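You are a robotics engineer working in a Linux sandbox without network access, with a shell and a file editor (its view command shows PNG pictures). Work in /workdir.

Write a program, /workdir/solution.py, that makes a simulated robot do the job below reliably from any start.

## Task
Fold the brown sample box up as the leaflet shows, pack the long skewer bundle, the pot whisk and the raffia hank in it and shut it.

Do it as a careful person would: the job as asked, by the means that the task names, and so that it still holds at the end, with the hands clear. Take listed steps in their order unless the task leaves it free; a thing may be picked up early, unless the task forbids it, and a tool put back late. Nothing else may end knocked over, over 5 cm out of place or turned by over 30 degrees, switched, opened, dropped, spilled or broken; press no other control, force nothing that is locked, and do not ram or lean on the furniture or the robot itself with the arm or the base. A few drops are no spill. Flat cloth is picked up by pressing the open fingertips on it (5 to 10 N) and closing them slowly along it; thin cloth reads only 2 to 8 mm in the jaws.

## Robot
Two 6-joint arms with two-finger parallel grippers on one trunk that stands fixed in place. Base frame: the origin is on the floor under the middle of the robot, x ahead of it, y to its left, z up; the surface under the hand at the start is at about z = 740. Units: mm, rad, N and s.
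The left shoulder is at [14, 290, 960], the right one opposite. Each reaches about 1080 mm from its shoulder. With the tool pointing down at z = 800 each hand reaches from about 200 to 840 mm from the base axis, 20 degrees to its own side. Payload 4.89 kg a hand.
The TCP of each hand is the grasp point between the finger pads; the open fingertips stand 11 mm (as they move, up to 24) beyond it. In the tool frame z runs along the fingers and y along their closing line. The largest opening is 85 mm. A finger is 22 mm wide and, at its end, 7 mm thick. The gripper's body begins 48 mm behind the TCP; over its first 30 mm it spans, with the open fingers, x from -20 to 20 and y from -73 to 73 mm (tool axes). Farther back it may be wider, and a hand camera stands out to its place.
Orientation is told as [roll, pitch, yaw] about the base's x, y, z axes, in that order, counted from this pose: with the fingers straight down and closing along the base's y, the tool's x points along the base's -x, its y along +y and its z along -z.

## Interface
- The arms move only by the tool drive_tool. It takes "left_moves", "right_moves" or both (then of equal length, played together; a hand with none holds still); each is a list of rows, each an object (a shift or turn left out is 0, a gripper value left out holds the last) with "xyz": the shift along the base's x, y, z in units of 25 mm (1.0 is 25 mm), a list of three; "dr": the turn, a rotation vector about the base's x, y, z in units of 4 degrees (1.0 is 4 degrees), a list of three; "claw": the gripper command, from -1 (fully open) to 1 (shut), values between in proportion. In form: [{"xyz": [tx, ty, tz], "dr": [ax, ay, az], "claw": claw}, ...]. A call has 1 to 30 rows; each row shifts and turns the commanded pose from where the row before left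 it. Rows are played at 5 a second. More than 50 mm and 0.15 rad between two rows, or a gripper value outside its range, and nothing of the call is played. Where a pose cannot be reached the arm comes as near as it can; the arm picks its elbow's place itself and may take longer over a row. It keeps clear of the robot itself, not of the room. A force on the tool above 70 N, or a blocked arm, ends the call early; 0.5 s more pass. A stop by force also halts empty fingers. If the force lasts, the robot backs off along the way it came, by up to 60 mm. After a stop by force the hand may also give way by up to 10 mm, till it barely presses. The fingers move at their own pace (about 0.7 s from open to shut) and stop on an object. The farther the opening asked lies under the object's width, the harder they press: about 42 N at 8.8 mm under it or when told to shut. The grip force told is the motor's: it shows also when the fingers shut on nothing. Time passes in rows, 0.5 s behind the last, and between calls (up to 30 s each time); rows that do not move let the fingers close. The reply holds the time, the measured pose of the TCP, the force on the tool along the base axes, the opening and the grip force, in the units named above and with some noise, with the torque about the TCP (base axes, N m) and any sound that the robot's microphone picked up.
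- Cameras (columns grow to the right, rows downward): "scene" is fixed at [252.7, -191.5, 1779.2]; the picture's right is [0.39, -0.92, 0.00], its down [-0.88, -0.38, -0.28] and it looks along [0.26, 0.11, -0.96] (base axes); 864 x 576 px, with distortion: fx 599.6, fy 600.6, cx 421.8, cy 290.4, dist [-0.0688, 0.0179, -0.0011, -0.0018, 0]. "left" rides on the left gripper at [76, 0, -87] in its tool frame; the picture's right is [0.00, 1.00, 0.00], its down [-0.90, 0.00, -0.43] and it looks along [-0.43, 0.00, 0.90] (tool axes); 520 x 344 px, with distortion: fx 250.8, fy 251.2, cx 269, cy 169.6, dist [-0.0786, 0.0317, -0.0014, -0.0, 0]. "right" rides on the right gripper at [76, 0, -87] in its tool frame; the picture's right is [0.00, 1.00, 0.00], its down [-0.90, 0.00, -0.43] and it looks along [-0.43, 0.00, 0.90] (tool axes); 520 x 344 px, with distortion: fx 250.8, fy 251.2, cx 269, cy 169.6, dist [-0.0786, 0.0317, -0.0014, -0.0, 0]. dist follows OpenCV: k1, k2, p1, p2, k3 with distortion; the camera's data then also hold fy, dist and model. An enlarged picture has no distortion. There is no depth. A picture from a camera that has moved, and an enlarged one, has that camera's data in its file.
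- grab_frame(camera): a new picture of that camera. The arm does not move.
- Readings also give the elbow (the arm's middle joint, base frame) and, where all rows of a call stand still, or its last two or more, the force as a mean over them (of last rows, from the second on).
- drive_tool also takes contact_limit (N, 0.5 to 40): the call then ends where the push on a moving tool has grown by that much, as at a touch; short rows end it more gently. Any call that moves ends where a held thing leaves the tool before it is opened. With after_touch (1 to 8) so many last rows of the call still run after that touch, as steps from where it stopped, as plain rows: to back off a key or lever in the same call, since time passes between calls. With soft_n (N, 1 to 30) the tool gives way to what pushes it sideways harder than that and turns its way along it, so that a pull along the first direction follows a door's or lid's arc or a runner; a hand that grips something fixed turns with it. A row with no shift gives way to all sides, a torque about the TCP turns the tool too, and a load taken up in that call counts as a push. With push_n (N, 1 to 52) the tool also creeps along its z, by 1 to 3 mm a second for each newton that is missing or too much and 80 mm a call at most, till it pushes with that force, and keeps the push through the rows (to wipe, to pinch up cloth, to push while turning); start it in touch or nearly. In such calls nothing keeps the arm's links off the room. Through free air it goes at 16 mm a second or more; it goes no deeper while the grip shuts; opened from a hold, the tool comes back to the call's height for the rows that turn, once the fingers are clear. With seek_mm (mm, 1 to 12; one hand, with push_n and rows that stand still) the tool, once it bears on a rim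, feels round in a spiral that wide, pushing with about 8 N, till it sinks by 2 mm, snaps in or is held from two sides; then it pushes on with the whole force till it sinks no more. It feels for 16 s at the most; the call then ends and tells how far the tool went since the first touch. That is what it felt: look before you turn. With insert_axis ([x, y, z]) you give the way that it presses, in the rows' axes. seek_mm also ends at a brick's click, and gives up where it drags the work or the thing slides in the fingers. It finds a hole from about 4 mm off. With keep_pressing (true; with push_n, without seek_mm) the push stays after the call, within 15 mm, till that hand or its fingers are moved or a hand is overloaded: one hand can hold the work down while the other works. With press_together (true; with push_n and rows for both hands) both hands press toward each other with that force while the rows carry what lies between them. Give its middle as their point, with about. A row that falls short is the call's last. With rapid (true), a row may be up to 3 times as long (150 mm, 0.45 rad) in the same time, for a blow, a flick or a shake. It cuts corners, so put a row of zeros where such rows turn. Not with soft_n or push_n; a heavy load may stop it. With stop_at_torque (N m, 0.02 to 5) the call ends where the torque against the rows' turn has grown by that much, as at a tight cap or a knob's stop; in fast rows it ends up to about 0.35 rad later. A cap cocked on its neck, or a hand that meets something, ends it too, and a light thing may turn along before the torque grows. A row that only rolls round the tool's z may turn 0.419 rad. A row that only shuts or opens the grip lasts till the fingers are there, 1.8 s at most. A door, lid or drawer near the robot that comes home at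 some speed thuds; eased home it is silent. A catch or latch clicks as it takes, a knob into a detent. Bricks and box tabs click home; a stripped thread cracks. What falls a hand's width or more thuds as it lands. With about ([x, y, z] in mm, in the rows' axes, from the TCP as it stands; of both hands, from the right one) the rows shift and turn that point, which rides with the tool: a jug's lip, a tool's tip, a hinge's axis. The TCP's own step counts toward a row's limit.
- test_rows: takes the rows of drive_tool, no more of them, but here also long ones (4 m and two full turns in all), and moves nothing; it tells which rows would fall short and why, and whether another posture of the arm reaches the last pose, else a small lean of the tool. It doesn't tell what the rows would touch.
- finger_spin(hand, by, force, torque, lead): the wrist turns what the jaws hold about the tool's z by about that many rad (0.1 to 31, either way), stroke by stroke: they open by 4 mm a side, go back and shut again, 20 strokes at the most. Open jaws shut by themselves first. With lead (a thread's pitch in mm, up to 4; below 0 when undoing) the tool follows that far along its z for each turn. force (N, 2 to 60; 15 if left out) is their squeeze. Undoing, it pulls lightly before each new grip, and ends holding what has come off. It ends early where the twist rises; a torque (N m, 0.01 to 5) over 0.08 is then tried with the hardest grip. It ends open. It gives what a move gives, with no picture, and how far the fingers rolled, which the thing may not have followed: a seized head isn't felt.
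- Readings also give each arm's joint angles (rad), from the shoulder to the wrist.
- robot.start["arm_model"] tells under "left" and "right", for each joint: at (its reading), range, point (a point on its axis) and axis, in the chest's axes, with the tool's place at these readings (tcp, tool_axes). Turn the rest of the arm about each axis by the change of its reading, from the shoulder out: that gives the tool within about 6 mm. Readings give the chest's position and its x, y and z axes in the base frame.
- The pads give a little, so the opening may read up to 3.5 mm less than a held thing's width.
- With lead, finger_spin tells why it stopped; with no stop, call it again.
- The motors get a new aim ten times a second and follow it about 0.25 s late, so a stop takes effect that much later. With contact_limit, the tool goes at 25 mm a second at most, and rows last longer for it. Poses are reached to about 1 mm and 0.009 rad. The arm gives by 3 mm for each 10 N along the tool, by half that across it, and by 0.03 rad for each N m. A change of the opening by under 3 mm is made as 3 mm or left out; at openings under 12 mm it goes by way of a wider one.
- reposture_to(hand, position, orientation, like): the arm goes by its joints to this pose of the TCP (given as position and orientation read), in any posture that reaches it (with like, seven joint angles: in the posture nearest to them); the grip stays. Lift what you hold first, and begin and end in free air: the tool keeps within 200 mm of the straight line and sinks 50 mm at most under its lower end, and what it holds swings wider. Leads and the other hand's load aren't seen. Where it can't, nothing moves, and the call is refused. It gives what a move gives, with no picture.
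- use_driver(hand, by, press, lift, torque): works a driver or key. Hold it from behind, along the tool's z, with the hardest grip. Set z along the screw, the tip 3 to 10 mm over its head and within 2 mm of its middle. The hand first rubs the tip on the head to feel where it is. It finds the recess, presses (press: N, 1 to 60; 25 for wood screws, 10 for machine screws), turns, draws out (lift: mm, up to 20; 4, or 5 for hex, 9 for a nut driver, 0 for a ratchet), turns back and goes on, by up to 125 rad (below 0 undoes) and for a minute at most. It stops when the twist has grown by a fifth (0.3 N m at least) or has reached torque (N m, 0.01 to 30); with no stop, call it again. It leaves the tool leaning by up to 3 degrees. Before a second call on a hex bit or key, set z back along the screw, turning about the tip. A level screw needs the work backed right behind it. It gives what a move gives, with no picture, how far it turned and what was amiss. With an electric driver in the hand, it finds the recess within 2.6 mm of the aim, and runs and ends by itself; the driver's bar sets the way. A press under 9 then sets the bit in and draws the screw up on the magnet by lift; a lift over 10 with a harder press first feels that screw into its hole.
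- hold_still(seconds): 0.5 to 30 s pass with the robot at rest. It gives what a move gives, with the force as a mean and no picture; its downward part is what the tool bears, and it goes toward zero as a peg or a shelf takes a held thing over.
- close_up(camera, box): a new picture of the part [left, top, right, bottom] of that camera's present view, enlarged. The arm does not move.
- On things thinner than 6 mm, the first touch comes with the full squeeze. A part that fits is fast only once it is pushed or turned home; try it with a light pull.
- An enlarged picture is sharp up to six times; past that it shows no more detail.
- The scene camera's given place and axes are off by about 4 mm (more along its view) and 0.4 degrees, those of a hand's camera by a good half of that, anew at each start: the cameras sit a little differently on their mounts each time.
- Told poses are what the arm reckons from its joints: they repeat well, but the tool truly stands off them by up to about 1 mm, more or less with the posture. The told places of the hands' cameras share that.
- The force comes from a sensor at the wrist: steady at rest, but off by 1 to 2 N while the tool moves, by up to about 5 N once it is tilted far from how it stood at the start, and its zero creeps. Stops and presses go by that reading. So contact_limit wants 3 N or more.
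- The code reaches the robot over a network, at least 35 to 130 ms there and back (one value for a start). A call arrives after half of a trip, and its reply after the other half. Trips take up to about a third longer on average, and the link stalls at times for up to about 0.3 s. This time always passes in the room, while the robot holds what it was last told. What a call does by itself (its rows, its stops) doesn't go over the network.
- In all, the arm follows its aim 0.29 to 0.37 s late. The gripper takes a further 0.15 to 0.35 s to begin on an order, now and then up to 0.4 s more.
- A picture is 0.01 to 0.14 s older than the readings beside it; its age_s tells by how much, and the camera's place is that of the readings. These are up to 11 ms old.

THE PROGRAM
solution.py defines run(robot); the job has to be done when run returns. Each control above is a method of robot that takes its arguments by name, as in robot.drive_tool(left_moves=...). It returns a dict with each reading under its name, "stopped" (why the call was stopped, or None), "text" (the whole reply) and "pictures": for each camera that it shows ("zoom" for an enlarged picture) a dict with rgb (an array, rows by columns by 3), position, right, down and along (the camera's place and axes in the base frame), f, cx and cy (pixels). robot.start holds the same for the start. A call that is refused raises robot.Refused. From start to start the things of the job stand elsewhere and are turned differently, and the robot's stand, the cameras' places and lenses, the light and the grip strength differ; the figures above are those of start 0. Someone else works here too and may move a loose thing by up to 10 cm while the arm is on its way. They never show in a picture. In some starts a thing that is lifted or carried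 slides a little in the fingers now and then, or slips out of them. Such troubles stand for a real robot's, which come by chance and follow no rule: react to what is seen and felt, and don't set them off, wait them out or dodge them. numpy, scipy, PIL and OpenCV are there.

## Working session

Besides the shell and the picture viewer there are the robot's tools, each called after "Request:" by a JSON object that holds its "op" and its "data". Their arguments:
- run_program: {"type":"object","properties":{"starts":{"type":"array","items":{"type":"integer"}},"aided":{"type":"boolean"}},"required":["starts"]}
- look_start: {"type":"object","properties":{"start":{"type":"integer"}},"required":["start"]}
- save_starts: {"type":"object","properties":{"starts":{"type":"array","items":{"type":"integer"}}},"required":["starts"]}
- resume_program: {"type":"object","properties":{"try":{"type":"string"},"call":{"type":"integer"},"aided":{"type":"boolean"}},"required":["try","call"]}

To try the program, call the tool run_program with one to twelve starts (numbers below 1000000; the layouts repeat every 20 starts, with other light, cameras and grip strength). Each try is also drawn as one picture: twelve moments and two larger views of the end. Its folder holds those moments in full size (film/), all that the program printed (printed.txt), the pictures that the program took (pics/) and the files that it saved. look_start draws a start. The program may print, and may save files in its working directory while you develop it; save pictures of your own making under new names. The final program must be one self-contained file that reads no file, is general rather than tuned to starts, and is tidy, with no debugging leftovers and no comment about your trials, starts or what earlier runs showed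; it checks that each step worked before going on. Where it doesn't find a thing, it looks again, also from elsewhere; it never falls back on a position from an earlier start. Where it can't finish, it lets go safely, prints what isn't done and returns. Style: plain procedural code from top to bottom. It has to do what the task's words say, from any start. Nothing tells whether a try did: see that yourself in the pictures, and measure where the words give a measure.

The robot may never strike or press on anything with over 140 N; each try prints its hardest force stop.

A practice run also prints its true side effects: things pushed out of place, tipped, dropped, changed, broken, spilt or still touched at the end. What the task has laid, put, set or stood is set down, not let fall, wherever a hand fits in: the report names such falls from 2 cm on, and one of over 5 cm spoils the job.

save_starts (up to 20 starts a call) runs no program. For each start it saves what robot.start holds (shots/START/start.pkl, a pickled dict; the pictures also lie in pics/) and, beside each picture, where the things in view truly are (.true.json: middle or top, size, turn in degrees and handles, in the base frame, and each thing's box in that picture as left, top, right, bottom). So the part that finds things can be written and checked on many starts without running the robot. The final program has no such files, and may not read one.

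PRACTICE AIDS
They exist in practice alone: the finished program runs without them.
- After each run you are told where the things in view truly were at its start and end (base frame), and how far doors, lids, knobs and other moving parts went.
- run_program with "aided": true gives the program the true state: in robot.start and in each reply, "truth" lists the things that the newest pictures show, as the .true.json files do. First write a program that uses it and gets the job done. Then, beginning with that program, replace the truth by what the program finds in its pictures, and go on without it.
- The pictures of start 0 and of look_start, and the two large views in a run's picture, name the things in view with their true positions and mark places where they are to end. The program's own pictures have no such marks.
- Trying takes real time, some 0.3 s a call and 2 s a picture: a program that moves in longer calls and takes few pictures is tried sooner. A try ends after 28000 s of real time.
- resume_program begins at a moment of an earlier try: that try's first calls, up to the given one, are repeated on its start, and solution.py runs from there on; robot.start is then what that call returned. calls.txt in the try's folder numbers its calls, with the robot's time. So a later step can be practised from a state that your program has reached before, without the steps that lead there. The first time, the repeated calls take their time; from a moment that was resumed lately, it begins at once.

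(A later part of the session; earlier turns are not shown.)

```bash
cd /workdir; cat src/d_fold.py
```

```text
# ---------------------------------------------------------------- folding

def resting(point, axes):
    """The pose of a shut, leaning hand whose fingertips' lowest corner is level with the point."""
    return tip(point + UP * (10.5 * abs(axes[2, 0]) + 6 * abs(axes[2, 1])), axes)


def keep_pressing(hand, force):
    """Press down until the hand is next moved. A loaded arm tends forward, so it draws back a little as it presses."""
    rows = [{}] * 4 + [{'xyz': [-force / 2400, 0, 0]}] * 4 + [{}] * 3
    state['reply'] = state['robot'].drive_tool(**{hand + '_moves': rows}, push_n=force, insert_axis=[0, 0, -1],
                                               keep_pressing=True)
    state[hand] = measured(hand)
    if reading(hand, 'contact_force')[2] < force / 2:
        raise Trouble('the box cannot be held down')


def hold_down(hand, u, v, force, guesses=({},)):
    """Pin the card to the table there, leaning away from the other hand. A box that has strayed is drawn back first."""
    def pose(z=50):
        camera = (-1, 0) if box['on lid'] and hand == 'right' else own_side(hand)
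        return resting(at(u, v, z), orient(camera, (0, 28 * SIDE[hand])))

    hover(hand, pose, guesses)
    if np.linalg.norm(state['berth'] - at(0, 0, 0)) > 35:
        travel({'left': aside('left')})
        drag_blank(state['berth'] - at(0, 0, 0))
        hover(hand, pose, guesses)
    move(hand, pose(CARD), step=5, contact_limit=8)
    if height_of(hand) > 14:
        raise Trouble('something is in the way of the holding hand')
    keep_pressing(hand, force)


def let_go(hand):
    move(hand, shifted(hand, UP * 30), step=6)
    state[hand] = measured(hand)


def pad_poses(crease, away, camera):
    """Poses for the pad of the open hand's outer finger, by its way inward from a crease and its height."""
    axes = orient(camera, 5 * np.array(away))
    outer = np.sign(axes[:, 1] @ along(*away))

    def pad(inward, z, opening=70.):
        return tip(at(*(crease - inward * np.array(away)), z), axes, opening, y=outer * opening / 2)
    return pad


def prise(hand, pad, length, angle):
    """Push on the edge of a flat panel and take it up in an arc, so that it stays off the table."""
    def edge(a, push):
        return pad(push - length * cos(a), length * sin(a) - 1.5)

    travel({hand: pad(-length - 7, 8)})
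    unloaded = reading(hand, 'contact_force')
    move(hand, edge(0, -6), edge(0, 11), step=3)
    felt = (unloaded - reading(hand, 'contact_force')) @ unit(pad(1, 0)[0] - pad(0, 0)[0])
    push = 11 + np.clip((20 - felt) / 1.8, -4, 4)
    move(hand, *[edge(a, push) for a in np.linspace(0, angle, 6)], step=3)
    move(hand, edge(angle - 8, 2), edge(angle / 2, -5), pad(-length - 7, 6), step=6)


def fold_over(hand, pad, length, radius, top, press, dwell):
    """Get the pad under a raised panel, fold it over to the top angle and keep it there for dwell rows."""
    def edge(a, push, below):
        return pad(push - length * cos(a), max(1, length * sin(a) - 1.5 - below))

    def face(a, push=0):
        return pad(-radius * cos(a) - (1.5 - push) * sin(a), 1.5 + radius * sin(a) - (1.5 - push) * cos(a), 30.)

    move(hand, edge(0, -3, 0), edge(0, 8, 0), *[edge(a, 8, 4.5) for a in np.linspace(12, 45, 5)],
         edge(60, 6, 6), edge(75, 6, 6), step=4)
    arc = np.linspace(90, top, int((top - 90) / 15) + 2)
    move(hand, face(80, 3), *[face(a, np.interp(a, (top - 30, top), (3, press))) for a in arc],
         *[face(top, press)] * dwell, step=5)
    move(hand, *[face(a) for a in arc[::-1]], face(55, -3), pad(-length * cos(55) - 6, length + 15, 30.), step=12)


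def fold_up(hand, name, crease, length, least, passes, guesses, back=110):
    """Fold a panel until it stays up by the least angle. Card springs back, so each pass (top angle, press, dwell)
    goes well beyond it."""
    away = PANELS[name][2]
    passes = list(passes)
    look(hand, crease[1], guesses, back)
    for _ in range(4):
        if box[name] >= least:
            break
        pad = pad_poses(crease, away, own_side(hand) if away[0] else (-1, 0))
        if box[name] < 12:
            prise(hand, pad, length, 45)
        else:
            travel({hand: pad(-length - 7, 6)})
        if box[name] > least - 15 and len(passes) > 1:
            passes.pop(0)
        fold_over(hand, pad, length, 0.79 * length, *passes[0])
        look(hand, crease[1], guesses, back)
    if box[name] < least:
        raise Trouble(f'the {name} does not stay up')
    let_go(OTHER[hand])


def fold_side(sign):
    end = END[sign]
    guesses = [{f'{end} side': a, f'{end} front ear': ears, f'{end} back ear': ears}
               for a in range(0, 110, 5) for ears in (0, -20, -40) if a > 60 or not ears]
    hold_down('right', -45 * sign, -8, 42, guesses)
    fold_up('left', f'{end} side', (111.5 * sign, 0), 38.3, 84, [(162, 12, 12), (162, 12, 3)], guesses)


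def fold_ear(hand, sign, which):
    """Sweep an ear round with the inner finger, and pinch it to its wall so that it stays turned in."""
    name = f'{END[sign]} {which} ear'
    facing = PANELS[name][2][1]
    for _ in range(3):
        if box[name] > 45:
            break
        axes = orient(own_side(hand))
        inner = np.sign(axes[:, 1] @ along(-sign, 0))

        def pad(inward, behind, opening, z=13):
            return tip(at(sign * (111.5 - inward), facing * (65.8 - behind), z), axes, opening, y=inner * opening / 2)

        travel({hand: pad(-42, 4, 16)})
        move(hand, pad(-34, -16, 20), pad(-20, -30, 34), pad(-6, -33, 46), pad(10, -30, 50), pad(22, -20, 40),
             pad(26, -8, 33), pad(26, 0, 31), step=7)
        move(hand, pad(25, 10, 27), pad(20, 22, 22), pad(12, 26, 14), pad(5.5, 26, 7), step=3)
        move(hand, pad(14, 26, 16), pad(22, 20, 24), pad(26, 8, 28), pad(26, -8, 31), pad(26, -18, 34), step=5)
        move(hand, pad(26, -18, 34, 55), step=10)
        look(hand, 60 * facing, [{name: a} for a in (90, 30, 0, -20, -40)])
    if box[name] < 45:
        raise Trouble(f'the {name} does not stay in')
    box[name] = 90.


def fold_ears(hand, which):
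    hold_down(OTHER[hand], 0, 18 - 36 * SIDE[hand], 25)
    look(hand)
    for sign in END:
        fold_ear(hand, sign, which)
    let_go(OTHER[hand])


def roll_front():
    """Lift the front wall upright and bend its top in, after which both stay half folded."""
    pad = pad_poses((0, -69), (0, -1), (-1, 0))

    def ramp(v, z, lean, opening=70.):
        return tip(at(0, v, z), orient((-1, 0), (0, -lean)), opening, y=-opening / 2)

    def arc(a, lean, opening=70.):
        return ramp(-69 - 68 * cos(a), 1.5 + 68 * sin(a), lean, opening)

    def over(a, radius=31):
        return pad(1.5 + radius * sin(a) - 1.5 * cos(a), 39.7 + radius * cos(a) + 1.5 * sin(a), 30.)

    travel({'right': ramp(-164, 14, 44)})
    move('right', ramp(-162, 6, 44), ramp(-145, 6, 44), arc(10, 44), arc(25, 44), step=5)
    move('right', arc(40, 40), arc(55, 32, 60), arc(70, 24, 50), arc(85, 14, 40), arc(100, 5, 30), step=7)
    move('right', *[over(a) for a in (40, 65, 90, 105)], *[over(120)] * 22, step=4)
    move('right', over(90), over(60, 33), over(30, 40), pad(-25, 95, 30.), step=10)


def tuck_front():
    """With one finger on the front wall, swing the inner wall down with the other till its tabs find the slots."""
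    def span(outer, inner):
        gap = np.subtract(inner, outer)
        opening = np.linalg.norm(gap)
        return tip(at(-61, *outer), orient((-1, 0), (0, -heading(gap))), opening, y=-opening / 2)

    def squeeze(v, z, lean, opening, asked):
        return *tip(at(-61, v, z), orient((-1, 0), (0, lean)), opening, y=opening / 2)[:2], asked

    travel({'right': span((-140, 60), (-110, 89))})
    move('right', span((-135, 34), (-105, 65)), step=20)
    move('right', span((-100, 35), (-68, 67)), span((-71, 32), (-38.5, 62.5)), span((-70.5, 31), (-33.5, 53)),
         span((-70, 28), (-30.5, 38.2)), span((-70, 23), (-32, 26)), span((-70, 16), (-37, 16)),
         span((-70, 10), (-45, 10)), step=3, turn=5)
    for stage in ((-44, 6, 0, 28, 28), (-46, 5, 8, 27, 27), (-55, 5, 12, 22, 0), (-61, 6, 12, 16, 0),
                  (-62, 8, 6, 12, 0), (-62, 9, 0, 10, 0)):
        move('right', *[squeeze(*stage)] * 2, step=3)
    if reading('right', 'opening') > 10:  # the creases give way to a weak grip only slowly
        move('right', *[squeeze(-64, 9, 0, 10, 0)] * 25)
    move('right', *[squeeze(-62, -7, 0, 10, 0)] * 2, step=3)
    move('right', *[shifted('right', 0, 30.)] * 3)
    move('right', shifted('right', UP * 65), step=10)


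def press_front():
    """Press the front wall's top down, which drives the tabs home."""
    axes = orient((-1, 0))
    travel({'right': tip(at(-20, -64, 50), axes)})
    move('right', *[tip(at(-20, -64, 27.5), axes)] * 3, step=2)
    move('right', tip(at(-20, -64, 60), axes), step=8)


def fold_front():
    """Raise the front wall and roll it over the ears. It is locked when both tabs have been heard to click."""
    names = 'front wall', 'wall top', 'inner wall'
    guesses = [dict(zip(names, (wall, top, inner))) for wall in (90, 52, 0, 15, 30, 42, 62, 72)
               for top in (56, 0, 20, 40) for inner in (0, 30, 65) if top > 20 or not inner]
    hold_down('left', 0, 54, 42, guesses)
    look('right', -40, guesses, 220)
    pressed = False
    for _ in range(12):
        wall, top = box['front wall'], box['wall top'] + box['inner wall']
        pressed = wall >= 78 and not pressed
        if wall < 78:
            state['clicks'] = 0
        if pressed:
            press_front()
        elif wall + top < 10:
            prise('right', pad_poses((0, -107.2), (0, -1), (-1, 0)), 43.3, 55)
        elif wall < 35 or top < 38:
            roll_front()
        else:
            tuck_front()
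        look('right', -40, guesses, 220 if wall + top < 10 else 20)
        if box['front wall'] >= 78:
            box.update(dict.fromkeys(names, 90.))
            look('right', -40, back=20)
            if pressed and state['clicks'] >= 2:
                return let_go('left')
    raise Trouble('the front wall is not locked')


def lid_point(wall, lid, radius):
    """The v and z of a point that far out on the lid, with the back wall and the lid at those angles."""
    return (69 + 38.2 * cos(wall) + radius * cos(wall + lid), 1.5 + 38.2 * sin(wall) + radius * sin(wall + lid))


def lift_edge():
    """Bend the lid's far edge up a little, so that a finger can get under it."""
    hold_down('right', 0, 128, 42)
    for _ in range(4):
        look('left', 235, [{'flap': a} for a in range(0, 45, 5)], 160)
        if box['flap'] > 17:
            return let_go('right')
        prise('left', pad_poses((0, 235), (0, 1), (-1, 0)), 30, 45)
    raise Trouble("the lid's edge does not stay up")


def scoop_lid():
    """Slide the pad under the lid's edge like a ramp, and carry the lid up till the back wall stands upright."""
    def ramp(wall, radius, lid=0., lowest=6):
        v, z = lid_point(wall, lid, radius)
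        return tip(at(0, v, max(z, lowest)), orient((-1, 0), (0, np.interp(wall, (50, 90), (44, 26)))), 70., y=35)

    low = max(0, box['back wall'] - 10)
    arc = [ramp(a, np.interp(a, (0, 30), (148, 118)), min(a / 3, 10)) for a in np.linspace(low, 90, 10)]
    travel({'left': ramp(low, 177, lowest=14)})
    move('left', ramp(low, 175), arc[0], step=5)
    move('left', *arc[1:], *[arc[-1]] * 8, ramp(70, 118), ramp(50, 118), ramp(30, 125), ramp(28, 175), step=10)


def raise_back():
    """Fold the back wall upright. It springs half way back until the shut lid holds it."""
    guesses = [{'back wall': a, 'lid': 0} for a in range(0, 70, 4)]
    hold_down('right', 0, -18, 25, guesses)
    for _ in range(4):
        look('left', 150, guesses)
        if box['back wall'] > 34:
            return let_go('right')
        scoop_lid()
    raise Trouble('the back wall does not come up')


POSTURES = [{'back wall': wall, 'on lid': side} for wall in range(26, 54, 4) for side in (0, 1)]


def lay_on_lid():
    """Press the lid down to the table. The box rocks back with it and stays so, its back wall still folded."""
    def pose(wall):
        return tip(at(0, *lid_point(wall, 0, 80)) + UP * 3, orient((-1, 0)))

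    for _ in range(4):
        look('left', 100, POSTURES, 200)
        if box['on lid']:
            return
        hover('left', lambda: pose(box['back wall'] + 15), POSTURES)
        move('left', *[pose(a) for a in np.linspace(box['back wall'] + 5, 0, 6)], step=5, contact_limit=8)
        move('left', *[pose(a) for a in np.linspace(10, box['back wall'] + 15, 4)], step=12)
    raise Trouble('the lid does not lie down')


def fold_wing(hand, sign):
    """Turn a wing a little past square, so that it will pass inside the side wall."""
    name = f'{END[sign]} wing'
    lay_on_lid()
    hold_down(OTHER[hand], -62 * sign, 175 - 20 * SIDE[hand], 42)
    fold_up(hand, name, (107 * sign, 181), 30, 91, [(164, 3, 15), (168, 5, 15)],
            [{name: a} for a in range(0, 110, 5)], 150 - 40 * SIDE[hand])


def fold_flap():
    """Leave the flap short of square, so that its spring later holds the lid shut."""
    lay_on_lid()
    hold_down('right', -38, 143, 42)
    fold_up('left', 'flap', (14, 235), 30, 71, [(138, 1.5, 15), (143, 1.5, 15), (148, 1.5, 15)],
            [{'flap': a} for a in range(0, 110, 5)], -90)


def stand_up():
    """Lift the lid by its flap till the box stands on its base again."""
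    def grip(wall, beyond, opening):
        v, z = lid_point(wall, 0, 128)
        slope = wall + min(box['flap'], 80)
        axes = orient((-1, 0), (0, 90 - slope + wall / 8))
        return tip(at(0, v + beyond * cos(slope), z + beyond * sin(slope)), axes, opening)

    for _ in range(4):
        look('left', 100, POSTURES, 200)
        if not box['on lid']:
            return
        hover('left', lambda: grip(0, 45, 30.), POSTURES)
        move('left', grip(0, 12, 30.), *[grip(0, 12, 0.)] * 6, step=8)
        top = box['back wall'] + 2 if reading('left', 'opening') > 1.5 else 0
        move('left', *[grip(a, 12, 0.) for a in np.linspace(0, top, 6)], step=8)
        move('left', grip(top, 12, 30.), grip(top, 14, 30.), grip(top, 50, 30.), step=8)
    raise Trouble('the box does not stand up')
```

```bash
cd /workdir; cat src/e_pack.py; cat build.py; cat dev/d_all.py; cat dev/d_shove.py; cat dev/hook.py
```

```text
# ---------------------------------------------------------------- packing

# For each of the goods: its width where it is gripped, its lane in the box (v), and its coloured stretches
# (from, to, width) along its length. The first colour tells it from everything else.
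GOODS = {
    'skewer bundle': (23, -35.5, {'red': [(-55, -43, 22), (-6, 6, 22), (43, 55, 22)], 'straw': [(-80, 80, 23)]}),
    'pot whisk': (22, 4, {'blue': [(-73, -35, 18)], 'straw': [(-35, 20, 19), (20, 73, 28)],
                          'streaky': [(-35, 20, 19), (20, 73, 28)]}),
    'raffia hank': (28, 39.5, {'yellow': [(-70, -17, 28), (17, 70, 28)]}),
}
CARRY = 54  # the fingertips' height at which the goods just clear the walls


def colours(view):
    """How much each pixel of a view looks like each of the goods' colours, from 0 to 1."""
    def ramp(values, low, high):
        return np.clip((values - low) / (high - low), 0, 1)

    red, green, blue = cv2.split(cv2.GaussianBlur(view['rgb'], (0, 0), 0.7))
    total = red + green + blue + 20
    rosy, golden = (red - green) / total, (green - blue) / total
    grain = cv2.GaussianBlur(np.abs(total / cv2.medianBlur(total, 5) - 1), (0, 0), 2)
    straw = ramp(golden, 0.02, 0.05) * ramp(np.abs(rosy - golden + 0.01), 0.07, 0.03)
    return {'red': ramp(rosy - golden, 0.14, 0.2), 'yellow': ramp(golden - rosy, 0.06, 0.12),
            'blue': ramp(-golden, 0.088, 0.11), 'straw': straw, 'streaky': straw * ramp(grain, 0.01, 0.03)}


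def stencil(stretches, angle, cell, against):
    """Weights that count a colour for the stretches, turned by the angle, and against the strip around them."""
    grid = np.arange(-(90 // cell), 90 // cell + 1) * cell
    x, y = np.meshgrid(grid, grid, indexing='ij')
    length, across = x * cos(angle) + y * sin(angle), y * cos(angle) - x * sin(angle)
    beyond = np.min([np.maximum(np.abs(length - (start + end) / 2) - (end - start) / 2, np.abs(across) - width / 2)
                     for start, end, width in stretches], axis=0)
    inside = np.clip(0.5 - beyond / cell, 0, 1)
    around = np.clip(0.5 - (np.abs(beyond - 6) - 4) / cell, 0, 1)
    return (inside / inside.sum() - against * around / around.sum()).astype(np.float32)


def spot_good(view, name, place, reach, height=19.):
    """The place and heading of one of the goods, if the view shows it within reach of the place."""
    images, pattern = colours(view), GOODS[name][2]
    angles = np.arange(0, 360, 5)
    for cell in (3, 1):
        offsets = np.arange(-((reach + 90) // cell), (reach + 90) // cell + 1) * cell
        maps = {colour: from_above(view, images[colour], place[0] + offsets, place[1] + offsets, height)
                for colour in pattern}
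        found = []
        for angle in angles:
            key, *others = [cv2.matchTemplate(maps[colour], stencil(pattern[colour], angle, cell, against),
                                              cv2.TM_CCORR).clip(0) for colour, against in zip(pattern, (3, 1, 1))]
            _, score, _, (column, row) = cv2.minMaxLoc(key * (1 + sum(others)))
            found.append((score, key[row, column], angle, row + 90 // cell, column + 90 // cell))
        _, certainty, angle, row, column = max(found)
        place = np.array([place[0] + offsets[row], place[1] + offsets[column], TABLE])
        angles, reach = angle + np.arange(-6, 7), 8
    return (place, angle) if certainty > 0.4 else None


def in_box_axes(point):
    return rot(UP, -box['yaw']) @ (point - at(0, 0, 0))


def in_lane(name, spot):
    u, v, _ = in_box_axes(spot[0])
    return abs(u) < 22 and -18 < v - GOODS[name][1] < 10 and abs(wrap(2 * (spot[1] - box['yaw']))) < 20


def seek_good(name):
    """Look for one of the goods from one place after another."""
    for x, y, height in ((310, -270, 480), (330, -30, 480), (450, -450, 420), (480, -150, 400), (350, -250, 330)):
        travel({'right': camera_at(np.array([x, y, TABLE + height]), 180)})
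        spot = spot_good(snap('right'), name, (x + 200, y), 330)
        if spot:
            return spot
    raise Trouble(f'the {name} cannot be found')


def holding(name):
    return abs(reading('right', 'opening') - GOODS[name][0]) < 11 and reading('right', 'finger_force') > 10


def pick(name, spot):
    """Line up over one of the goods, look again and lift it. Returns whether it is in the fingers."""
    def above(z, opening):
        return tip(spot[0] + UP * z, upright(195 + wrap(2 * (spot[1] - 195)) / 2), opening)

    for _ in range(3):
        before = above(170, 85.)
        travel({'right': before})
        spot = spot_good(snap('right'), name, spot[0], 120)
        if not spot:
            return False
        if np.linalg.norm(above(170, 85.)[0] - before[0]) < 15:
            break
    width = GOODS[name][0]
    opening = width + (8 if np.all(np.abs(in_box_axes(spot[0])[:2]) < (110, 66)) else 24)
    travel({'right': above(70, opening)})
    move('right', above(7, opening), step=5, contact_limit=8)
    grip = *above(max(7, height_of('right')), width)[:2], 0.
    move('right', *[grip] * 7)
    if not holding(name):
        move('right', *[shifted('right', 0, opening)] * 3)
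    move('right', shifted('right', UP * (CARRY - 7)), step=10)
    return holding(name)


def set_down(name, place, axes, highest=20):
    """Lower what is held until it rests and let it go, unless it rests on something high. Returns whether it did."""
    move('right', tip(place + UP * 2, axes), step=4, contact_limit=8)
    if holding(name) and height_of('right') > highest:
        move('right', tip(place + UP * CARRY, axes), step=10)
        return False
    move('right', *[shifted('right', UP, GOODS[name][0] + 5)] * 5)
    move('right', shifted('right', UP * 60), step=12)
    return True


def put_in(name):
    """Carry what is held to its lane, allowing for how it sits in the fingers. If there is no room, take it back."""
    def lane(u=0.):
        return at(u, GOODS[name][1], 0)

    home, home_axes = fingertips('right') * (1, 1, 0) + UP * TABLE, state['right'][1]
    for _ in range(2):
        watch('left')
        move('right', tip(lane() + UP * CARRY, orient((-1, 0))), step=20, turn=6)
    if not holding(name):
        return
    spot = spot_good(snap('right'), name, lane(), 21, CARRY + 15)
    for u in (-in_box_axes(spot[0])[0] if spot else 0, 0, -20, 20):
        move('right', tip(lane(u) + UP * CARRY, orient((-1, 0))), step=10)
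        if set_down(name, lane(u), orient((-1, 0))):
            return
    move('right', shifted('right', UP * 35), tip(home + UP * (CARRY + 35), home_axes), step=20, turn=6)
    set_down(name, home, home_axes, 60)


def pack():
    """Lay the goods side by side in the box, in their order, until one look shows each in its lane."""
    for _ in range(12):
        hover('right', lambda: tip(at(0, 0, 190), orient((-1, 0)), 85.))
        view = snap('right')
        spots = {name: spot_good(view, name, at(0, 0, 0), 130) for name in GOODS}
        left_out = [name for name, spot in spots.items() if not (spot and in_lane(name, spot))]
        if not left_out:
            return
        name = left_out[0]
        if pick(name, spots[name] or seek_good(name)):
            put_in(name)
    raise Trouble('the goods do not all lie in the box')


# ---------------------------------------------------------------- shutting

def behind_lid(wall, lid, radius, push=0.):
    """The pose that lays the left hand's shut fingertips against the lid's outer face."""
    axes = orient((0, 1), (0, np.interp(wall + lid, (60, 120), (45, 26))))
    outward = along(0, sin(wall + lid), -cos(wall + lid))
    return tip(at(0, *lid_point(wall, lid, radius)) + outward * (1.5 - push), axes,
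               x=-10.5 * np.clip(8 * outward @ axes[:, 0], -1, 1))


def push_back_wall_up():
    """Come behind the lid and push it on until the back wall stands upright."""
    wall = min(box['back wall'], 70)
    lid = max(box['back wall'] + box['lid'] - wall, 0)
    walls = np.linspace(wall + 5, 90, 6)
    clear = max(wall - 10, 7)
    travel({'left': behind_lid(clear, lid, 165)}, 215)
    move('left', behind_lid(clear, lid, 113),
         *[behind_lid(a, lid, np.interp(a, (45, 90), (113, 62)), 1) for a in walls], step=10)


def shoehorn(lean, z):
    """The right hand on the front wall's top, leaning out: it holds the box, and the flap slides in along it."""
    return tip(at(0, -59, z), orient((0, -1), (0, -lean)), x=-10.5)


def swing_lid(guesses):
    """Swing the lid down till the flap meets the shoehorn, rock that upright to turn the flap in, and swing on."""
    def swing(angles, limit):
        return move('left', *[behind_lid(90, a, 62, 1) for a in angles], step=5, contact_limit=limit)

    hover('right', lambda: shoehorn(18, 60), guesses)
    move('right', shoehorn(18, 45), step=3)
    keep_pressing('right', 20)
    if abs(height_of('right') - 41) > 6:
        raise Trouble('the guiding hand has missed the front wall')
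    push_back_wall_up()
    swing([a for a in (15, 30, 45, 53) if a > box['lid']] + [60], 14)
    move('right', shoehorn(5, 43), turn=1.5, push_n=20, insert_axis=[0, 0, -1], keep_pressing=True)
    if swing((66, 72, 78, 86), 30):
        raise Trouble('the lid catches on its way down')
    move('right', shifted('right', UP * 12), shifted('right', along(0, -25, 22)), step=4)
    state['right'] = measured('right')
    travel({'right': aside('right')})


def shut_lid():
    guesses = [{'back wall': wall, 'lid': lid} for wall, lids in ((88, (92, 84, 76, 66, 55)), (65, (0, 25, 45, 65)),
                                                                   (50, (0, 25, 40, 52)), (36, (0,))) for lid in lids]
    for _ in range(4):
        if box['back wall'] + box['lid'] < 160:
            swing_lid(guesses)
        else:
            hover('left', lambda: behind_lid(90, 60, 62), guesses)
        move('left', *[behind_lid(90, 92, 62, 4)] * 15, step=5)
        went_home = height_of('left') < 44
        move('left', shifted('left', UP * 30), step=5)
        look('left', 0, guesses, 300)
        if went_home and box['back wall'] > 80 and box['back wall'] + box['lid'] > 173:
            return
    raise Trouble('the lid does not stay shut')
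"""build.py            -> final solution.py
   build.py driver.py  -> program + dev hook + driver"""
import sys, glob
s = ''.join(open(f).read() for f in sorted(glob.glob('/workdir/src/[a-z]_*.py')))
if len(sys.argv) > 1: s += '\n\n' + open('/workdir/dev/hook.py').read() + '\n\n' + open(sys.argv[1]).read()
compile(s, 'solution.py', 'exec'); open('/workdir/solution.py', 'w').write(s); print(len(s.splitlines()), 'lines')
_attempt = attempt
def attempt(what, *a):
    r = _attempt(what, *a)
    if r: checkpoint(str([s[0] for s in STEPS].index(what)))
    return r
_withdraw = withdraw
def withdraw():
    log('TROUBLE', sys.exc_info()[1]); DEV['troubles'] = DEV.get('troubles', 0) + 1; _withdraw()
    if DEV['troubles'] > 2: raise SystemExit
_run = run
def run(robot):
    try: _run(Spy(robot))
    except SystemExit: pass
exec(open('/workdir/dev/d_all.py').read())
_att2 = attempt
def attempt(what, *a):
    r = _att2(what, *a); k = [s[0] for s in STEPS].index(what)
    h = DEV.setdefault('hash', int(abs(state['robot'].start['left_position'][0]) * 10) + int(abs(state['robot'].start['right_position'][1]) * 10))
    if r and h % 2 and k == 5 + h // 2 % 6:
        shift = np.array([(-70, 60, 0), (-85, 0, 0), (0, 85, 0), (-50, 80, 0)][h // 16 % 4], float); old = dict(box)
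        log('SHOVE after step', k, shift); travel({'left': aside('left')}); drag_blank(shift); box.update(old); travel({'right': aside('right')})
    return r
_seek = seek_good
def seek_good(name):
    s = _seek(name); h = DEV['hash']
    if h % 2 and not DEV.get('fake' + name):
        DEV['fake' + name] = 1; a = h * 37 + len(name) * 100; log('FAKE SPOT', name); return s[0] + 95 * np.array([cos(a), sin(a), 0]), s[1] + 25
    return s
# development only: truth log, clearance check, checkpoints
import pickle, sys, time, os
np.set_printoptions(suppress=True, precision=1, linewidth=200)
_ns = {'np': np, 'math': math, 'rot': rot, 'reach': finger_reach, 'HANDS': ('left', 'right')}
exec(open('/workdir/dev/clear.py').read(), _ns)
TR = {}; DEV = {'n': 0, 'log': open('log.txt', 'w'), 'tags': [], 'pics': 0}
SHORT = {'left side': 'near side', 'right side': 'far side', 'left front ear': 'near front ear', 'right front ear': 'far front ear', 'left back ear': 'near back ear', 'right back ear': 'far back ear', 'front wall': 'front wall', 'wall top': 'wall top', 'inner wall': 'inner wall', 'back wall': 'back wall', 'lid': 'lid', 'left lid wing': 'near wing', 'right lid wing': 'far wing', 'lid flap': 'flap'}
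def ab(n): return 'FWG' if n == 'far wing' else ''.join(w[0] for w in n.split()).upper() if ' ' in n else n[:3].upper()
def log(*a): print(*a, file=DEV['log'], flush=True)
def true_pose():
    b = TR.get('brown sample box')
    if not b: return None
    a = math.radians(b['yaw']); A = [(0, 0)]; P = [b['centre'][:2]]
    for n, q in {'front wall': (0, -69), 'back wall': (0, 69), 'left side': (-111.5, 0), 'right side': (111.5, 0)}.items():
        if n in TR and TR[n]['t'] == b['t']: A.append(q); P.append(TR[n]['pivot'][:2])
    A = np.array(A, float); P = np.array(P, float)
    if len(A) > 2:
        a0 = A - A.mean(0); p0 = P - P.mean(0); a += math.radians(wrap(math.degrees(math.atan2((a0[:, 0] * p0[:, 1] - a0[:, 1] * p0[:, 0]).sum(), (a0 * p0).sum()) - a))) / 2
    o = P.mean(0) - rot(UP, math.degrees(a))[:2, :2] @ A.mean(0)
    return o[0], o[1], math.degrees(a), b['tilt'], b['t']
def true_text():
    t = true_pose()
    if not t: return ''
    return f"|d {t[0]-box['x']:.1f},{t[1]-box['y']:.1f},{wrap(t[2]-box['yaw']):.1f}{' tilt%d' % t[3] if t[3] else ''}{'' if t[4] == DEV['n'] else '?'} " + ' '.join(
        f"{ab(k)}={TR[n]['now']:.0f}" for n, k in SHORT.items() if n in TR and TR[n]['t'] == DEV['n'] and abs(TR[n]['now']) > 1.5 and abs(TR[n]['now'] - DEV.get('shown', {}).get(n, 0)) > 1.5 and DEV.setdefault('shown', {}).__setitem__(n, TR[n]['now']) is None)
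def where():
    f = sys._getframe(2); out = []
    while f and len(out) < 1:
        if f.f_code.co_name not in ('drive', 'move', 'call', 'play', '_drive', '<lambda>', '<listcomp>', '<dictcomp>', 'wrapped', 'travel', 'snap'): out.append(f"{f.f_code.co_name}:{f.f_lineno}")
        f = f.f_back
    return '<'.join(out)
class Spy:
    def __init__(s, robot): s.r = robot; s.start = robot.start; s.Refused = robot.Refused; s.keep(robot.start)
    def keep(s, r):
        for t in r.get('truth') or []: TR[t['name'].replace('brown sample box ', '')] = dict(t, t=DEV['n'])
    def __getattr__(s, name):
        def call(**kw):
            r = getattr(s.r, name)(**kw); DEV['n'] += 1; s.keep(r)
            if name in ('drive_tool', 'hold_still'):
                state['reply'] = r; txt = f"[{DEV['n']}] {where()} "; B = rot(UP, box['yaw']); f = lambda v, n=1: ','.join(f'{x:.{n}f}' for x in v)
                for h in SIDE:
                    if h + '_moves' in kw or name == 'hold_still':
                        w = float(reading(h, 'opening')); p, R, _ = measured(h)
                        txt += f"{h[0].upper()}({f(B.T @ (p + R[:, 2] * finger_reach(min(w, 85)) - at(0, 0, 0)))}) F({f(B.T @ reading(h, 'contact_force'), 0)}) w{w:.1f}{'/%.0fN' % reading(h, 'finger_force') if reading(h, 'finger_force') > 4 else ''} "
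                txt += true_text()
                for l in r['text'].split('\n'):
                    if not l.startswith(('t:', 'left_', 'right_', 'chest', 'left joints', 'right joints', 'stops so far')): txt += ' // ' + l[:90]
                log(txt)
            elif name == 'test_rows': log(f"[{DEV['n']}] test", r['text'][:300])
            return r
        return call
_pace = pace
def pace(paths, step, turn):
    rows = _pace(paths, step, turn); g = (1e9, ''); fl = (1e9, '')
    for row in rows[::2] + rows[-1:]:
        st = {h: row[h][1] if h in row else measured(h) for h in SIDE}
        g = min(g, _ns['gap'](st['left'], st['right']))
        for h in row: fl = min(fl, _ns['floor_gap'](st[h]))
    if g[0] < 12: log(f'  hands gap {g[0]:.0f} {g[1]}')
    if fl[0] < 0: log(f'  floor gap {fl[0]:.0f} {fl[1]}')
    return rows
_snap = snap
def snap(camera):
    v = _snap(camera); DEV['pics'] += 1
    with open('views.pkl', 'ab') as f: pickle.dump({'n': DEV['n'], 'camera': camera, 'where': where(), 'box': dict(box), 'true': true_pose(), 'TR': {k: t for k, t in TR.items() if t['t'] == DEV['n']}, 'mount': dict(state['mount'])}, f)
    return v
_fit = fit
def fit(views, pose, *a, **k):
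    p, share = _fit(views, pose, *a, **k); DEV['share'] = share
    if k.get('camera'):
        t = true_pose(); log('  calib', k['camera'], np.round(state['mount'][k['camera']] * [1, 1, 1, 10, 10, 10], 1), f'share {share:.2f}', t and f"err {p['x']-t[0]:.1f},{p['y']-t[1]:.1f},{wrap(p['yaw']-t[2]):.1f}")
    return p, share
_locate = locate
def locate(views, guesses=({},)):
    ok = _locate(views, guesses); inv = {v: k for k, v in SHORT.items()}; t = true_pose()
    log(f"  [{DEV['n']}] LOCATE {ok} {DEV['share']:.2f} at {box['x']:.1f},{box['y']:.1f},{box['yaw']:.1f}", t and f"err {box['x']-t[0]:.1f},{box['y']-t[1]:.1f},{wrap(box['yaw']-t[2]):.1f}", ' '.join(f"{ab(n)}={box[n]:.0f}({TR[inv[n]]['now']:.0f})" if inv.get(n) in TR else f"{ab(n)}={box[n]:.0f}" for n in guesses[0]))
    return ok
_move = move
def move(hand, *poses, **options):
    if DEV.get('split') and sys._getframe(1).f_code.co_name == 'swing' and 2 < len(poses) < 10:
        for p in poses:
            hit = _move(hand, p, **options)
            if hit or np.linalg.norm(reading(hand, 'contact_force')) > options['contact_limit'] + 4: return True
        return False
    return _move(hand, *poses, **options)
DEV['split'] = True
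def checkpoint(tag):
    pickle.dump(({k: v for k, v in state.items() if k not in ('robot', 'reply')}, dict(box), DEV['n']), open(f'cp_{tag}.pkl', 'wb')); log(f"== checkpoint {tag} call {DEV['n']} t={state['reply']['t']}")
def restore(run_name, tag):
    st, b, n = pickle.load(open(f'/workdir/runs/{run_name}/cp_{tag}.pkl', 'rb')); state.update(st); box.update(b); DEV['n'] = n
_spot = spot_good
def spot_good(view, name, place, reach, height=19.):
    s = _spot(view, name, place, reach, height); t = TR.get('long skewer bundle' if 'skewer' in name else name); t = t if t and t['t'] == DEV['n'] else None
    if s or (t and np.abs(np.subtract(t['centre'][:2], place[:2])).max() < reach):
        log(f"  [{DEV['n']}] SPOT {name}", s and f"uv {in_box_axes(s[0])[:2].round(0)} a {wrap(s[1]-box['yaw']):.0f}", t and (f"err {s[0][0]-t['centre'][0]:.0f},{s[0][1]-t['centre'][1]:.0f},{wrap(2*(s[1]-t['yaw']))/2:.0f} z{t['centre'][2]-TABLE:.0f} tilt{t['tilt']}" if s else f"MISSED {t['centre']}"))
    return s
def resume_steps(robot, run_name, tag, first, before=None):
    begin(Spy(robot)); restore(run_name, tag); log('resumed')
    if before: before()
    for step in STEPS[first:]:
        if not attempt(*step): return
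    print('The box is folded, packed and shut.')
_cc = choose_cage
def choose_cage(room):
    r = _cc(room); c = r[0]; log(f"  CAGE yaw {box['yaw']:.0f} line {heading(at(*c['left'][0], 0) - at(*c['right'][0], 0)) - 90:.0f} turn {r[2]:.0f} room {room_at(room, at(*PIVOT, 0)):.0f}"); return r
```

```bash
cd /workdir; python3 build.py dev/d_shove.py; cat dev/rep.py
```

```text
1331 lines
"""rep.py run_prefix: one compact line per start"""
import sys, glob, re
for d in sorted(glob.glob(f'/workdir/runs/{sys.argv[1]}_*')):
    L = open(d + '/log.txt').read().splitlines(); T = '\n'.join(L); n = lambda p: len(re.findall(p, T))
    cp = re.findall(r'checkpoint (\d+) call (\d+)', T); loc = re.findall(r'LOCATE True \S+ at (\S+) err (\S+)', T)
    err = max((max(abs(float(x)) for x in e.split(',')[:2]) for _, e in loc), default=0)
    rest = lambda k: ','.join(m for m in re.findall(r'LOCATE.* ' + k + r'=\S+?\((\d+)\)', T) if int(m) > 5)
    print(d[-9:], 'cp', cp[-1] if cp else '', 'box', loc[-1][0], f'maxerr {err:.0f}', 'drag', n(r'drag_blank.*\n(?!.*drag_blank)'), 'cage', n('CAGE'), 'stops', n('passed its limit'), 'notloc', n('LOCATE False'),
          'sides', rest('FS'), rest('NS'), 'tucks', n(r'tuck_front.*\n(?!.*tuck_front)'), 'press', n(r'press_front.*\n(?!.*press_front)'), 'wings', rest('FWG'), rest('NW'), 'flap', rest('FLA'), 'picks', n(r'pick:.*\n(?!.*(pick:|SPOT))'), 'lid', rest('LID'), 'miss', n('MISSED'))
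    for l in L:
        if 'TROUBLE' in l or 'SHOVE' in l or 'out of reach' in l or 'hands gap' in l: print('     ', l[:60], '...', l[-110:] if len(l) > 170 else l[60:])
```

Request:
{"op": "run_program", "data": {"starts": [141,144,145,156,158,152,153,154,157,159], "aided": true}}

```text
start 141: the program ran to its end; ended at 904 s after 362 calls; force stops 0; side effects: none; picture: runs/059_start141/film.png
truly, at the start (base frame, mm): brown sample box middle [476.0, -7.0, 741.0], turned -102.0 degrees; long skewer bundle middle [530.0, -279.0, 755.0], turned -164.0 degrees; brown sample box inside top [478.0, -7.0, 743.0], turned -102.0 degrees; pot whisk middle [545.0, -337.0, 753.0], turned -164.0 degrees; raffia hank middle [564.0, -394.0, 753.0], turned -164.0 degrees; goods tray middle [547.0, -337.0, 746.0], turned -164.0 degrees; napkin middle [845.0, -400.0, 767.0], its own corners [[844.0, -436.0, 740.0], [894.0, -398.0, 741.0], [812.0, -273.0, 749.0], [744.0, -382.0, 740.0]], 22% lying open; brown sample box left back ear middle [589.0, 102.0, 741.0], turned to 0.0 degrees (shut 90.0, open 0.0); brown sample box back wall middle [563.0, -26.0, 741.0], turned to -0.0 degrees (shut 90.0, open 0.0); brown sample box left side middle [504.0, 121.0, 741.0], turned to 0.0 degrees (shut 90.0, open 0.0); brown sample box left lid wing middle [672.0, 74.0, 741.0], turned to 0.0 degrees (shut 90.0, open 0.0); brown sample box lid middle [644.0, -43.0, 741.0], turned to 0.0 degrees (shut 90.0, open 0.0); brown sample box left front ear middle [417.0, 139.0, 741.0], turned to 0.0 degrees (shut 90.0, open 0.0); brown sample box front wall middle [390.0, 12.0, 741.0], turned to -0.0 degrees (shut 90.0, open 0.0); brown sample box lid flap middle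 [721.0, -60.0, 741.0], turned to 0.0 degrees (shut 90.0, open 0.0); brown sample box wall top middle [368.0, 17.0, 741.0], turned to -0.0 degrees (shut 90.0, open 0.0)
truly, at the end (base frame, mm): brown sample box inside top [516.0, 144.0, 743.0], turned -3.0 degrees; brown sample box wall top middle [513.0, 76.0, 779.0], turned to 92.2 degrees (shut 90.0, open 0.0); brown sample box front wall middle [513.0, 73.0, 761.0], turned to 89.2 degrees (shut 90.0, open 0.0); brown sample box lid flap middle [513.0, 84.0, 766.0], turned to 86.2 degrees (shut 90.0, open 0.0); brown sample box inner wall middle [513.0, 80.0, 761.0], turned to 86.7 degrees (shut 90.0, open 0.0); brown sample box back wall middle [520.0, 212.0, 761.0], turned to 86.6 degrees (shut 90.0, open 0.0); brown sample box lid middle [516.0, 149.0, 780.0], turned to 92.9 degrees (shut 90.0, open 0.0); brown sample box left side middle [405.0, 147.0, 761.0], turned to 89.6 degrees (shut 90.0, open 0.0); brown sample box right side middle [627.0, 137.0, 761.0], turned to 91.0 degrees (shut 90.0, open 0.0); goods tray middle [547.0, -337.0, 746.0], turned -164.0 degrees; top frame middle [450.0, 670.0, 745.0], turned -90.0 degrees; pink t-shirt middle [867.0, 301.0, 772.0], its own corners (two of the hem, then the upper outer ends) [[946.0, 306.0, 741.0], [874.0, 297.0, 741.0], [818.0, 399.0, 741.0], [922.0, 224.0, 741.0]], the middle of its top edge [783.0, 323.0, 745.0], 21% lying open
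truly, parts that move: brown sample box left back ear turns from 90 (shut) to 0 (open) degrees: 0 at the start, -78.9 to 172 on the way, 89.2 at the end; brown sample box back wall turns from 90 (shut) to 0 (open) degrees: -0 at the start, -0.1 to 91.1 on the way, 86.6 at the end; brown sample box left side turns from 90 (shut) to 0 (open) degrees: 0 at the start, 0 to 161.2 on the way, 89.6 at the end; brown sample box left lid wing turns from 90 (shut) to 0 (open) degrees: 0 at the start, 0 to 169.1 on the way, 97.1 at the end; brown sample box lid turns from 90 (shut) to 0 (open) degrees: 0 at the start, -0.2 to 93.4 on the way, 92.9 at the end; brown sample box left front ear turns from 90 (shut) to 0 (open) degrees: 0 at the start, -78.9 to 172 on the way, 89.5 at the end; brown sample box front wall turns from 90 (shut) to 0 (open) degrees: -0 at the start, -0 to 90.7 on the way, 89.2 at the end; brown sample box lid flap turns from 90 (shut) to 0 (open) degrees: 0 at the start, 0 to 134 on the way, 86.2 at the end
The box is folded, packed and shut.

start 144: the program ran to its end; ended at 976 s after 388 calls; force stops 1, the hardest at 70 N; side effects: none; picture: runs/059_start144/film.png
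truly, at the start (base frame, mm): brown sample box middle [397.0, 58.0, 741.0], turned 159.0 degrees; long skewer bundle middle [495.0, -413.0, 755.0], turned 41.0 degrees; brown sample box inside top [397.0, 57.0, 743.0], turned 159.0 degrees; pot whisk middle [456.0, -367.0, 753.0], turned 41.0 degrees; raffia hank middle [416.0, -322.0, 753.0], turned 41.0 degrees; napkin middle [745.0, -400.0, 767.0], its own corners [[744.0, -437.0, 740.0], [794.0, -398.0, 741.0], [712.0, -273.0, 749.0], [644.0, -382.0, 740.0]], 22% lying open; goods tray middle [455.0, -368.0, 746.0], turned 41.0 degrees; brown sample box left side middle [520.0, 12.0, 741.0], turned to 0.0 degrees (shut 90.0, open 0.0); brown sample box left front ear middle [551.0, 96.0, 741.0], turned to 0.0 degrees (shut 90.0, open 0.0); leaflet middle [795.0, -19.0, 873.0], turned -91.0 degrees; brown sample box left back ear middle [489.0, -69.0, 741.0], turned to 0.0 degrees (shut 90.0, open 0.0); brown sample box front wall middle [428.0, 141.0, 741.0], turned to -0.0 degrees (shut 90.0, open 0.0); brown sample box wall top middle [436.0, 162.0, 741.0], turned to -0.0 degrees (shut 90.0, open 0.0); brown sample box inner wall middle [444.0, 182.0, 741.0], turned to 0.0 degrees (shut 90.0, open 0.0); brown sample box back wall middle [366.0, -24.0, 741.0], turned to -0.0 degrees (shut 90.0, open 0.0); brown sample box left lid wing middle [450.0, -147.0, 741.0], turned to 0.0 degrees (shut 90.0, open 0.0)
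truly, at the end (base frame, mm): brown sample box middle [469.0, 116.0, 741.0], turned -2.0 degrees; brown sample box inside top [469.0, 118.0, 743.0], turned -2.0 degrees; brown sample box wall top middle [467.0, 50.0, 779.0], turned to 93.5 degrees (shut 90.0, open 0.0); brown sample box front wall middle [467.0, 47.0, 761.0], turned to 89.2 degrees (shut 90.0, open 0.0); brown sample box lid flap middle [467.0, 59.0, 765.0], turned to 86.0 degrees (shut 90.0, open 0.0); brown sample box inner wall middle [467.0, 54.0, 761.0], turned to 85.4 degrees (shut 90.0, open 0.0); brown sample box back wall middle [472.0, 187.0, 761.0], turned to 86.7 degrees (shut 90.0, open 0.0); brown sample box lid middle [470.0, 124.0, 780.0], turned to 93.1 degrees (shut 90.0, open 0.0); brown sample box left lid wing middle [364.0, 125.0, 766.0], turned to 96.8 degrees (shut 90.0, open 0.0); brown sample box left side middle [358.0, 120.0, 761.0], turned to 90.9 degrees (shut 90.0, open 0.0); brown sample box right side middle [581.0, 112.0, 761.0], turned to 89.5 degrees (shut 90.0, open 0.0); pink t-shirt middle [767.0, 301.0, 772.0], its own corners (two of the hem, then the upper outer ends) [[846.0, 306.0, 741.0], [774.0, 297.0, 741.0], [718.0, 399.0, 741.0], [822.0, 224.0, 741.0]], the middle of its top edge [683.0, 323.0, 745.0], 21% lying open; goods tray middle [455.0, -368.0, 746.0], turned 41.0 degrees; leaflet middle [795.0, -19.0, 873.0], turned -91.0 degrees
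truly, parts that move: brown sample box left side turns from 90 (shut) to 0 (open) degrees: 0 at the start, 0 to 161.4 on the way, 90.9 at the end; brown sample box left front ear turns from 90 (shut) to 0 (open) degrees: 0 at the start, -78.9 to 172 on the way, 89.5 at the end; brown sample box left back ear turns from 90 (shut) to 0 (open) degrees: 0 at the start, -78.9 to 172 on the way, 89.3 at the end; brown sample box front wall turns from 90 (shut) to 0 (open) degrees: -0 at the start, -0 to 90.8 on the way, 89.2 at the end; brown sample box wall top turns from 90 (shut) to 0 (open) degrees: -0 at the start, -0 to 98.5 on the way, 93.5 at the end; brown sample box inner wall turns from 90 (shut) to 0 (open) degrees: 0 at the start, 0 to 113.1 on the way, 85.4 at the end; brown sample box back wall turns from 90 (shut) to 0 (open) degrees: -0 at the start, -0.1 to 91.2 on the way, 86.7 at the end; brown sample box left lid wing turns from 90 (shut) to 0 (open) degrees: 0 at the start, 0 to 168.3 on the way, 96.8 at the end
Could not fold and lock the front wall: stopped in row 7 (left hand): the force on the tool passed its limit at 70 N (the readings are from after the stop); the commanded pose is now the measured one
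The box is folded, packed and shut.

start 145: the program ran to its end; ended at 860 s after 345 calls; force stops 0; side effects: none; picture: runs/059_start145/film.png
truly, at the start (base frame, mm): brown sample box middle [384.0, 174.0, 741.0], turned 4.0 degrees; long skewer bundle middle [452.0, -331.0, 755.0], turned -16.0 degrees; brown sample box inside top [384.0, 175.0, 743.0], turned 4.0 degrees; pot whisk middle [470.0, -274.0, 753.0], turned -16.0 degrees; raffia hank middle [486.0, -216.0, 753.0], turned -16.0 degrees; goods tray middle [469.0, -273.0, 746.0], turned -16.0 degrees; leaflet middle [767.0, 43.0, 873.0], turned -91.0 degrees; pink t-shirt middle [767.0, 401.0, 772.0], its own corners (two of the hem, then the upper outer ends) [[846.0, 405.0, 741.0], [774.0, 397.0, 741.0], [718.0, 499.0, 741.0], [822.0, 324.0, 741.0]], the middle of its top edge [683.0, 423.0, 745.0], 21% lying open; napkin middle [745.0, -300.0, 767.0], its own corners [[744.0, -337.0, 740.0], [794.0, -298.0, 741.0], [712.0, -174.0, 749.0], [644.0, -282.0, 740.0]], 22% lying open; brown sample box right back ear middle [508.0, 269.0, 741.0], turned to 0.0 degrees (shut 90.0, open 0.0); brown sample box right side middle [514.0, 182.0, 741.0], turned to 0.0 degrees (shut 90.0, open 0.0); brown sample box right lid wing middle [494.0, 355.0, 741.0], turned to 0.0 degrees (shut 90.0, open 0.0); brown sample box right front ear middle [519.0, 93.0, 741.0], turned to 0.0 degrees (shut 90.0, open 0.0); brown sample box back wall middle [378.0, 262.0, 741.0], turned to -0.0 degrees (shut 90.0, open 0.0); brown sample box lid middle [373.0, 345.0, 741.0], turned to 0.0 degrees (shut 90.0, open 0.0); brown sample box front wall middle [389.0, 85.0, 741.0], turned to -0.0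 degrees (shut 90.0, open 0.0)
truly, at the end (base frame, mm): brown sample box middle [469.0, 213.0, 741.0], turned 0.0 degrees; brown sample box inside top [469.0, 215.0, 743.0], turned 0.0 degrees; brown sample box wall top middle [469.0, 147.0, 779.0], turned to 93.6 degrees (shut 90.0, open 0.0); brown sample box front wall middle [469.0, 144.0, 761.0], turned to 89.2 degrees (shut 90.0, open 0.0); brown sample box lid flap middle [469.0, 156.0, 766.0], turned to 86.3 degrees (shut 90.0, open 0.0); brown sample box inner wall middle [469.0, 151.0, 761.0], turned to 85.3 degrees (shut 90.0, open 0.0); brown sample box back wall middle [469.0, 284.0, 761.0], turned to 86.6 degrees (shut 90.0, open 0.0); brown sample box lid middle [469.0, 221.0, 780.0], turned to 92.7 degrees (shut 90.0, open 0.0); brown sample box left lid wing middle [363.0, 217.0, 766.0], turned to 92.2 degrees (shut 90.0, open 0.0); brown sample box left side middle [358.0, 213.0, 761.0], turned to 90.1 degrees (shut 90.0, open 0.0); leaflet middle [767.0, 43.0, 873.0], turned -91.0 degrees; brown sample box right side middle [581.0, 214.0, 761.0], turned to 90.3 degrees (shut 90.0, open 0.0); goods tray middle [469.0, -273.0, 746.0], turned -16.0 degrees; pink t-shirt middle [767.0, 401.0, 772.0], its own corners (two of the hem, then the upper outer ends) [[846.0, 405.0, 741.0], [774.0, 397.0, 741.0], [718.0, 499.0, 741.0], [822.0, 324.0, 741.0]], the middle of its top edge [683.0, 423.0, 745.0], 21% lying open
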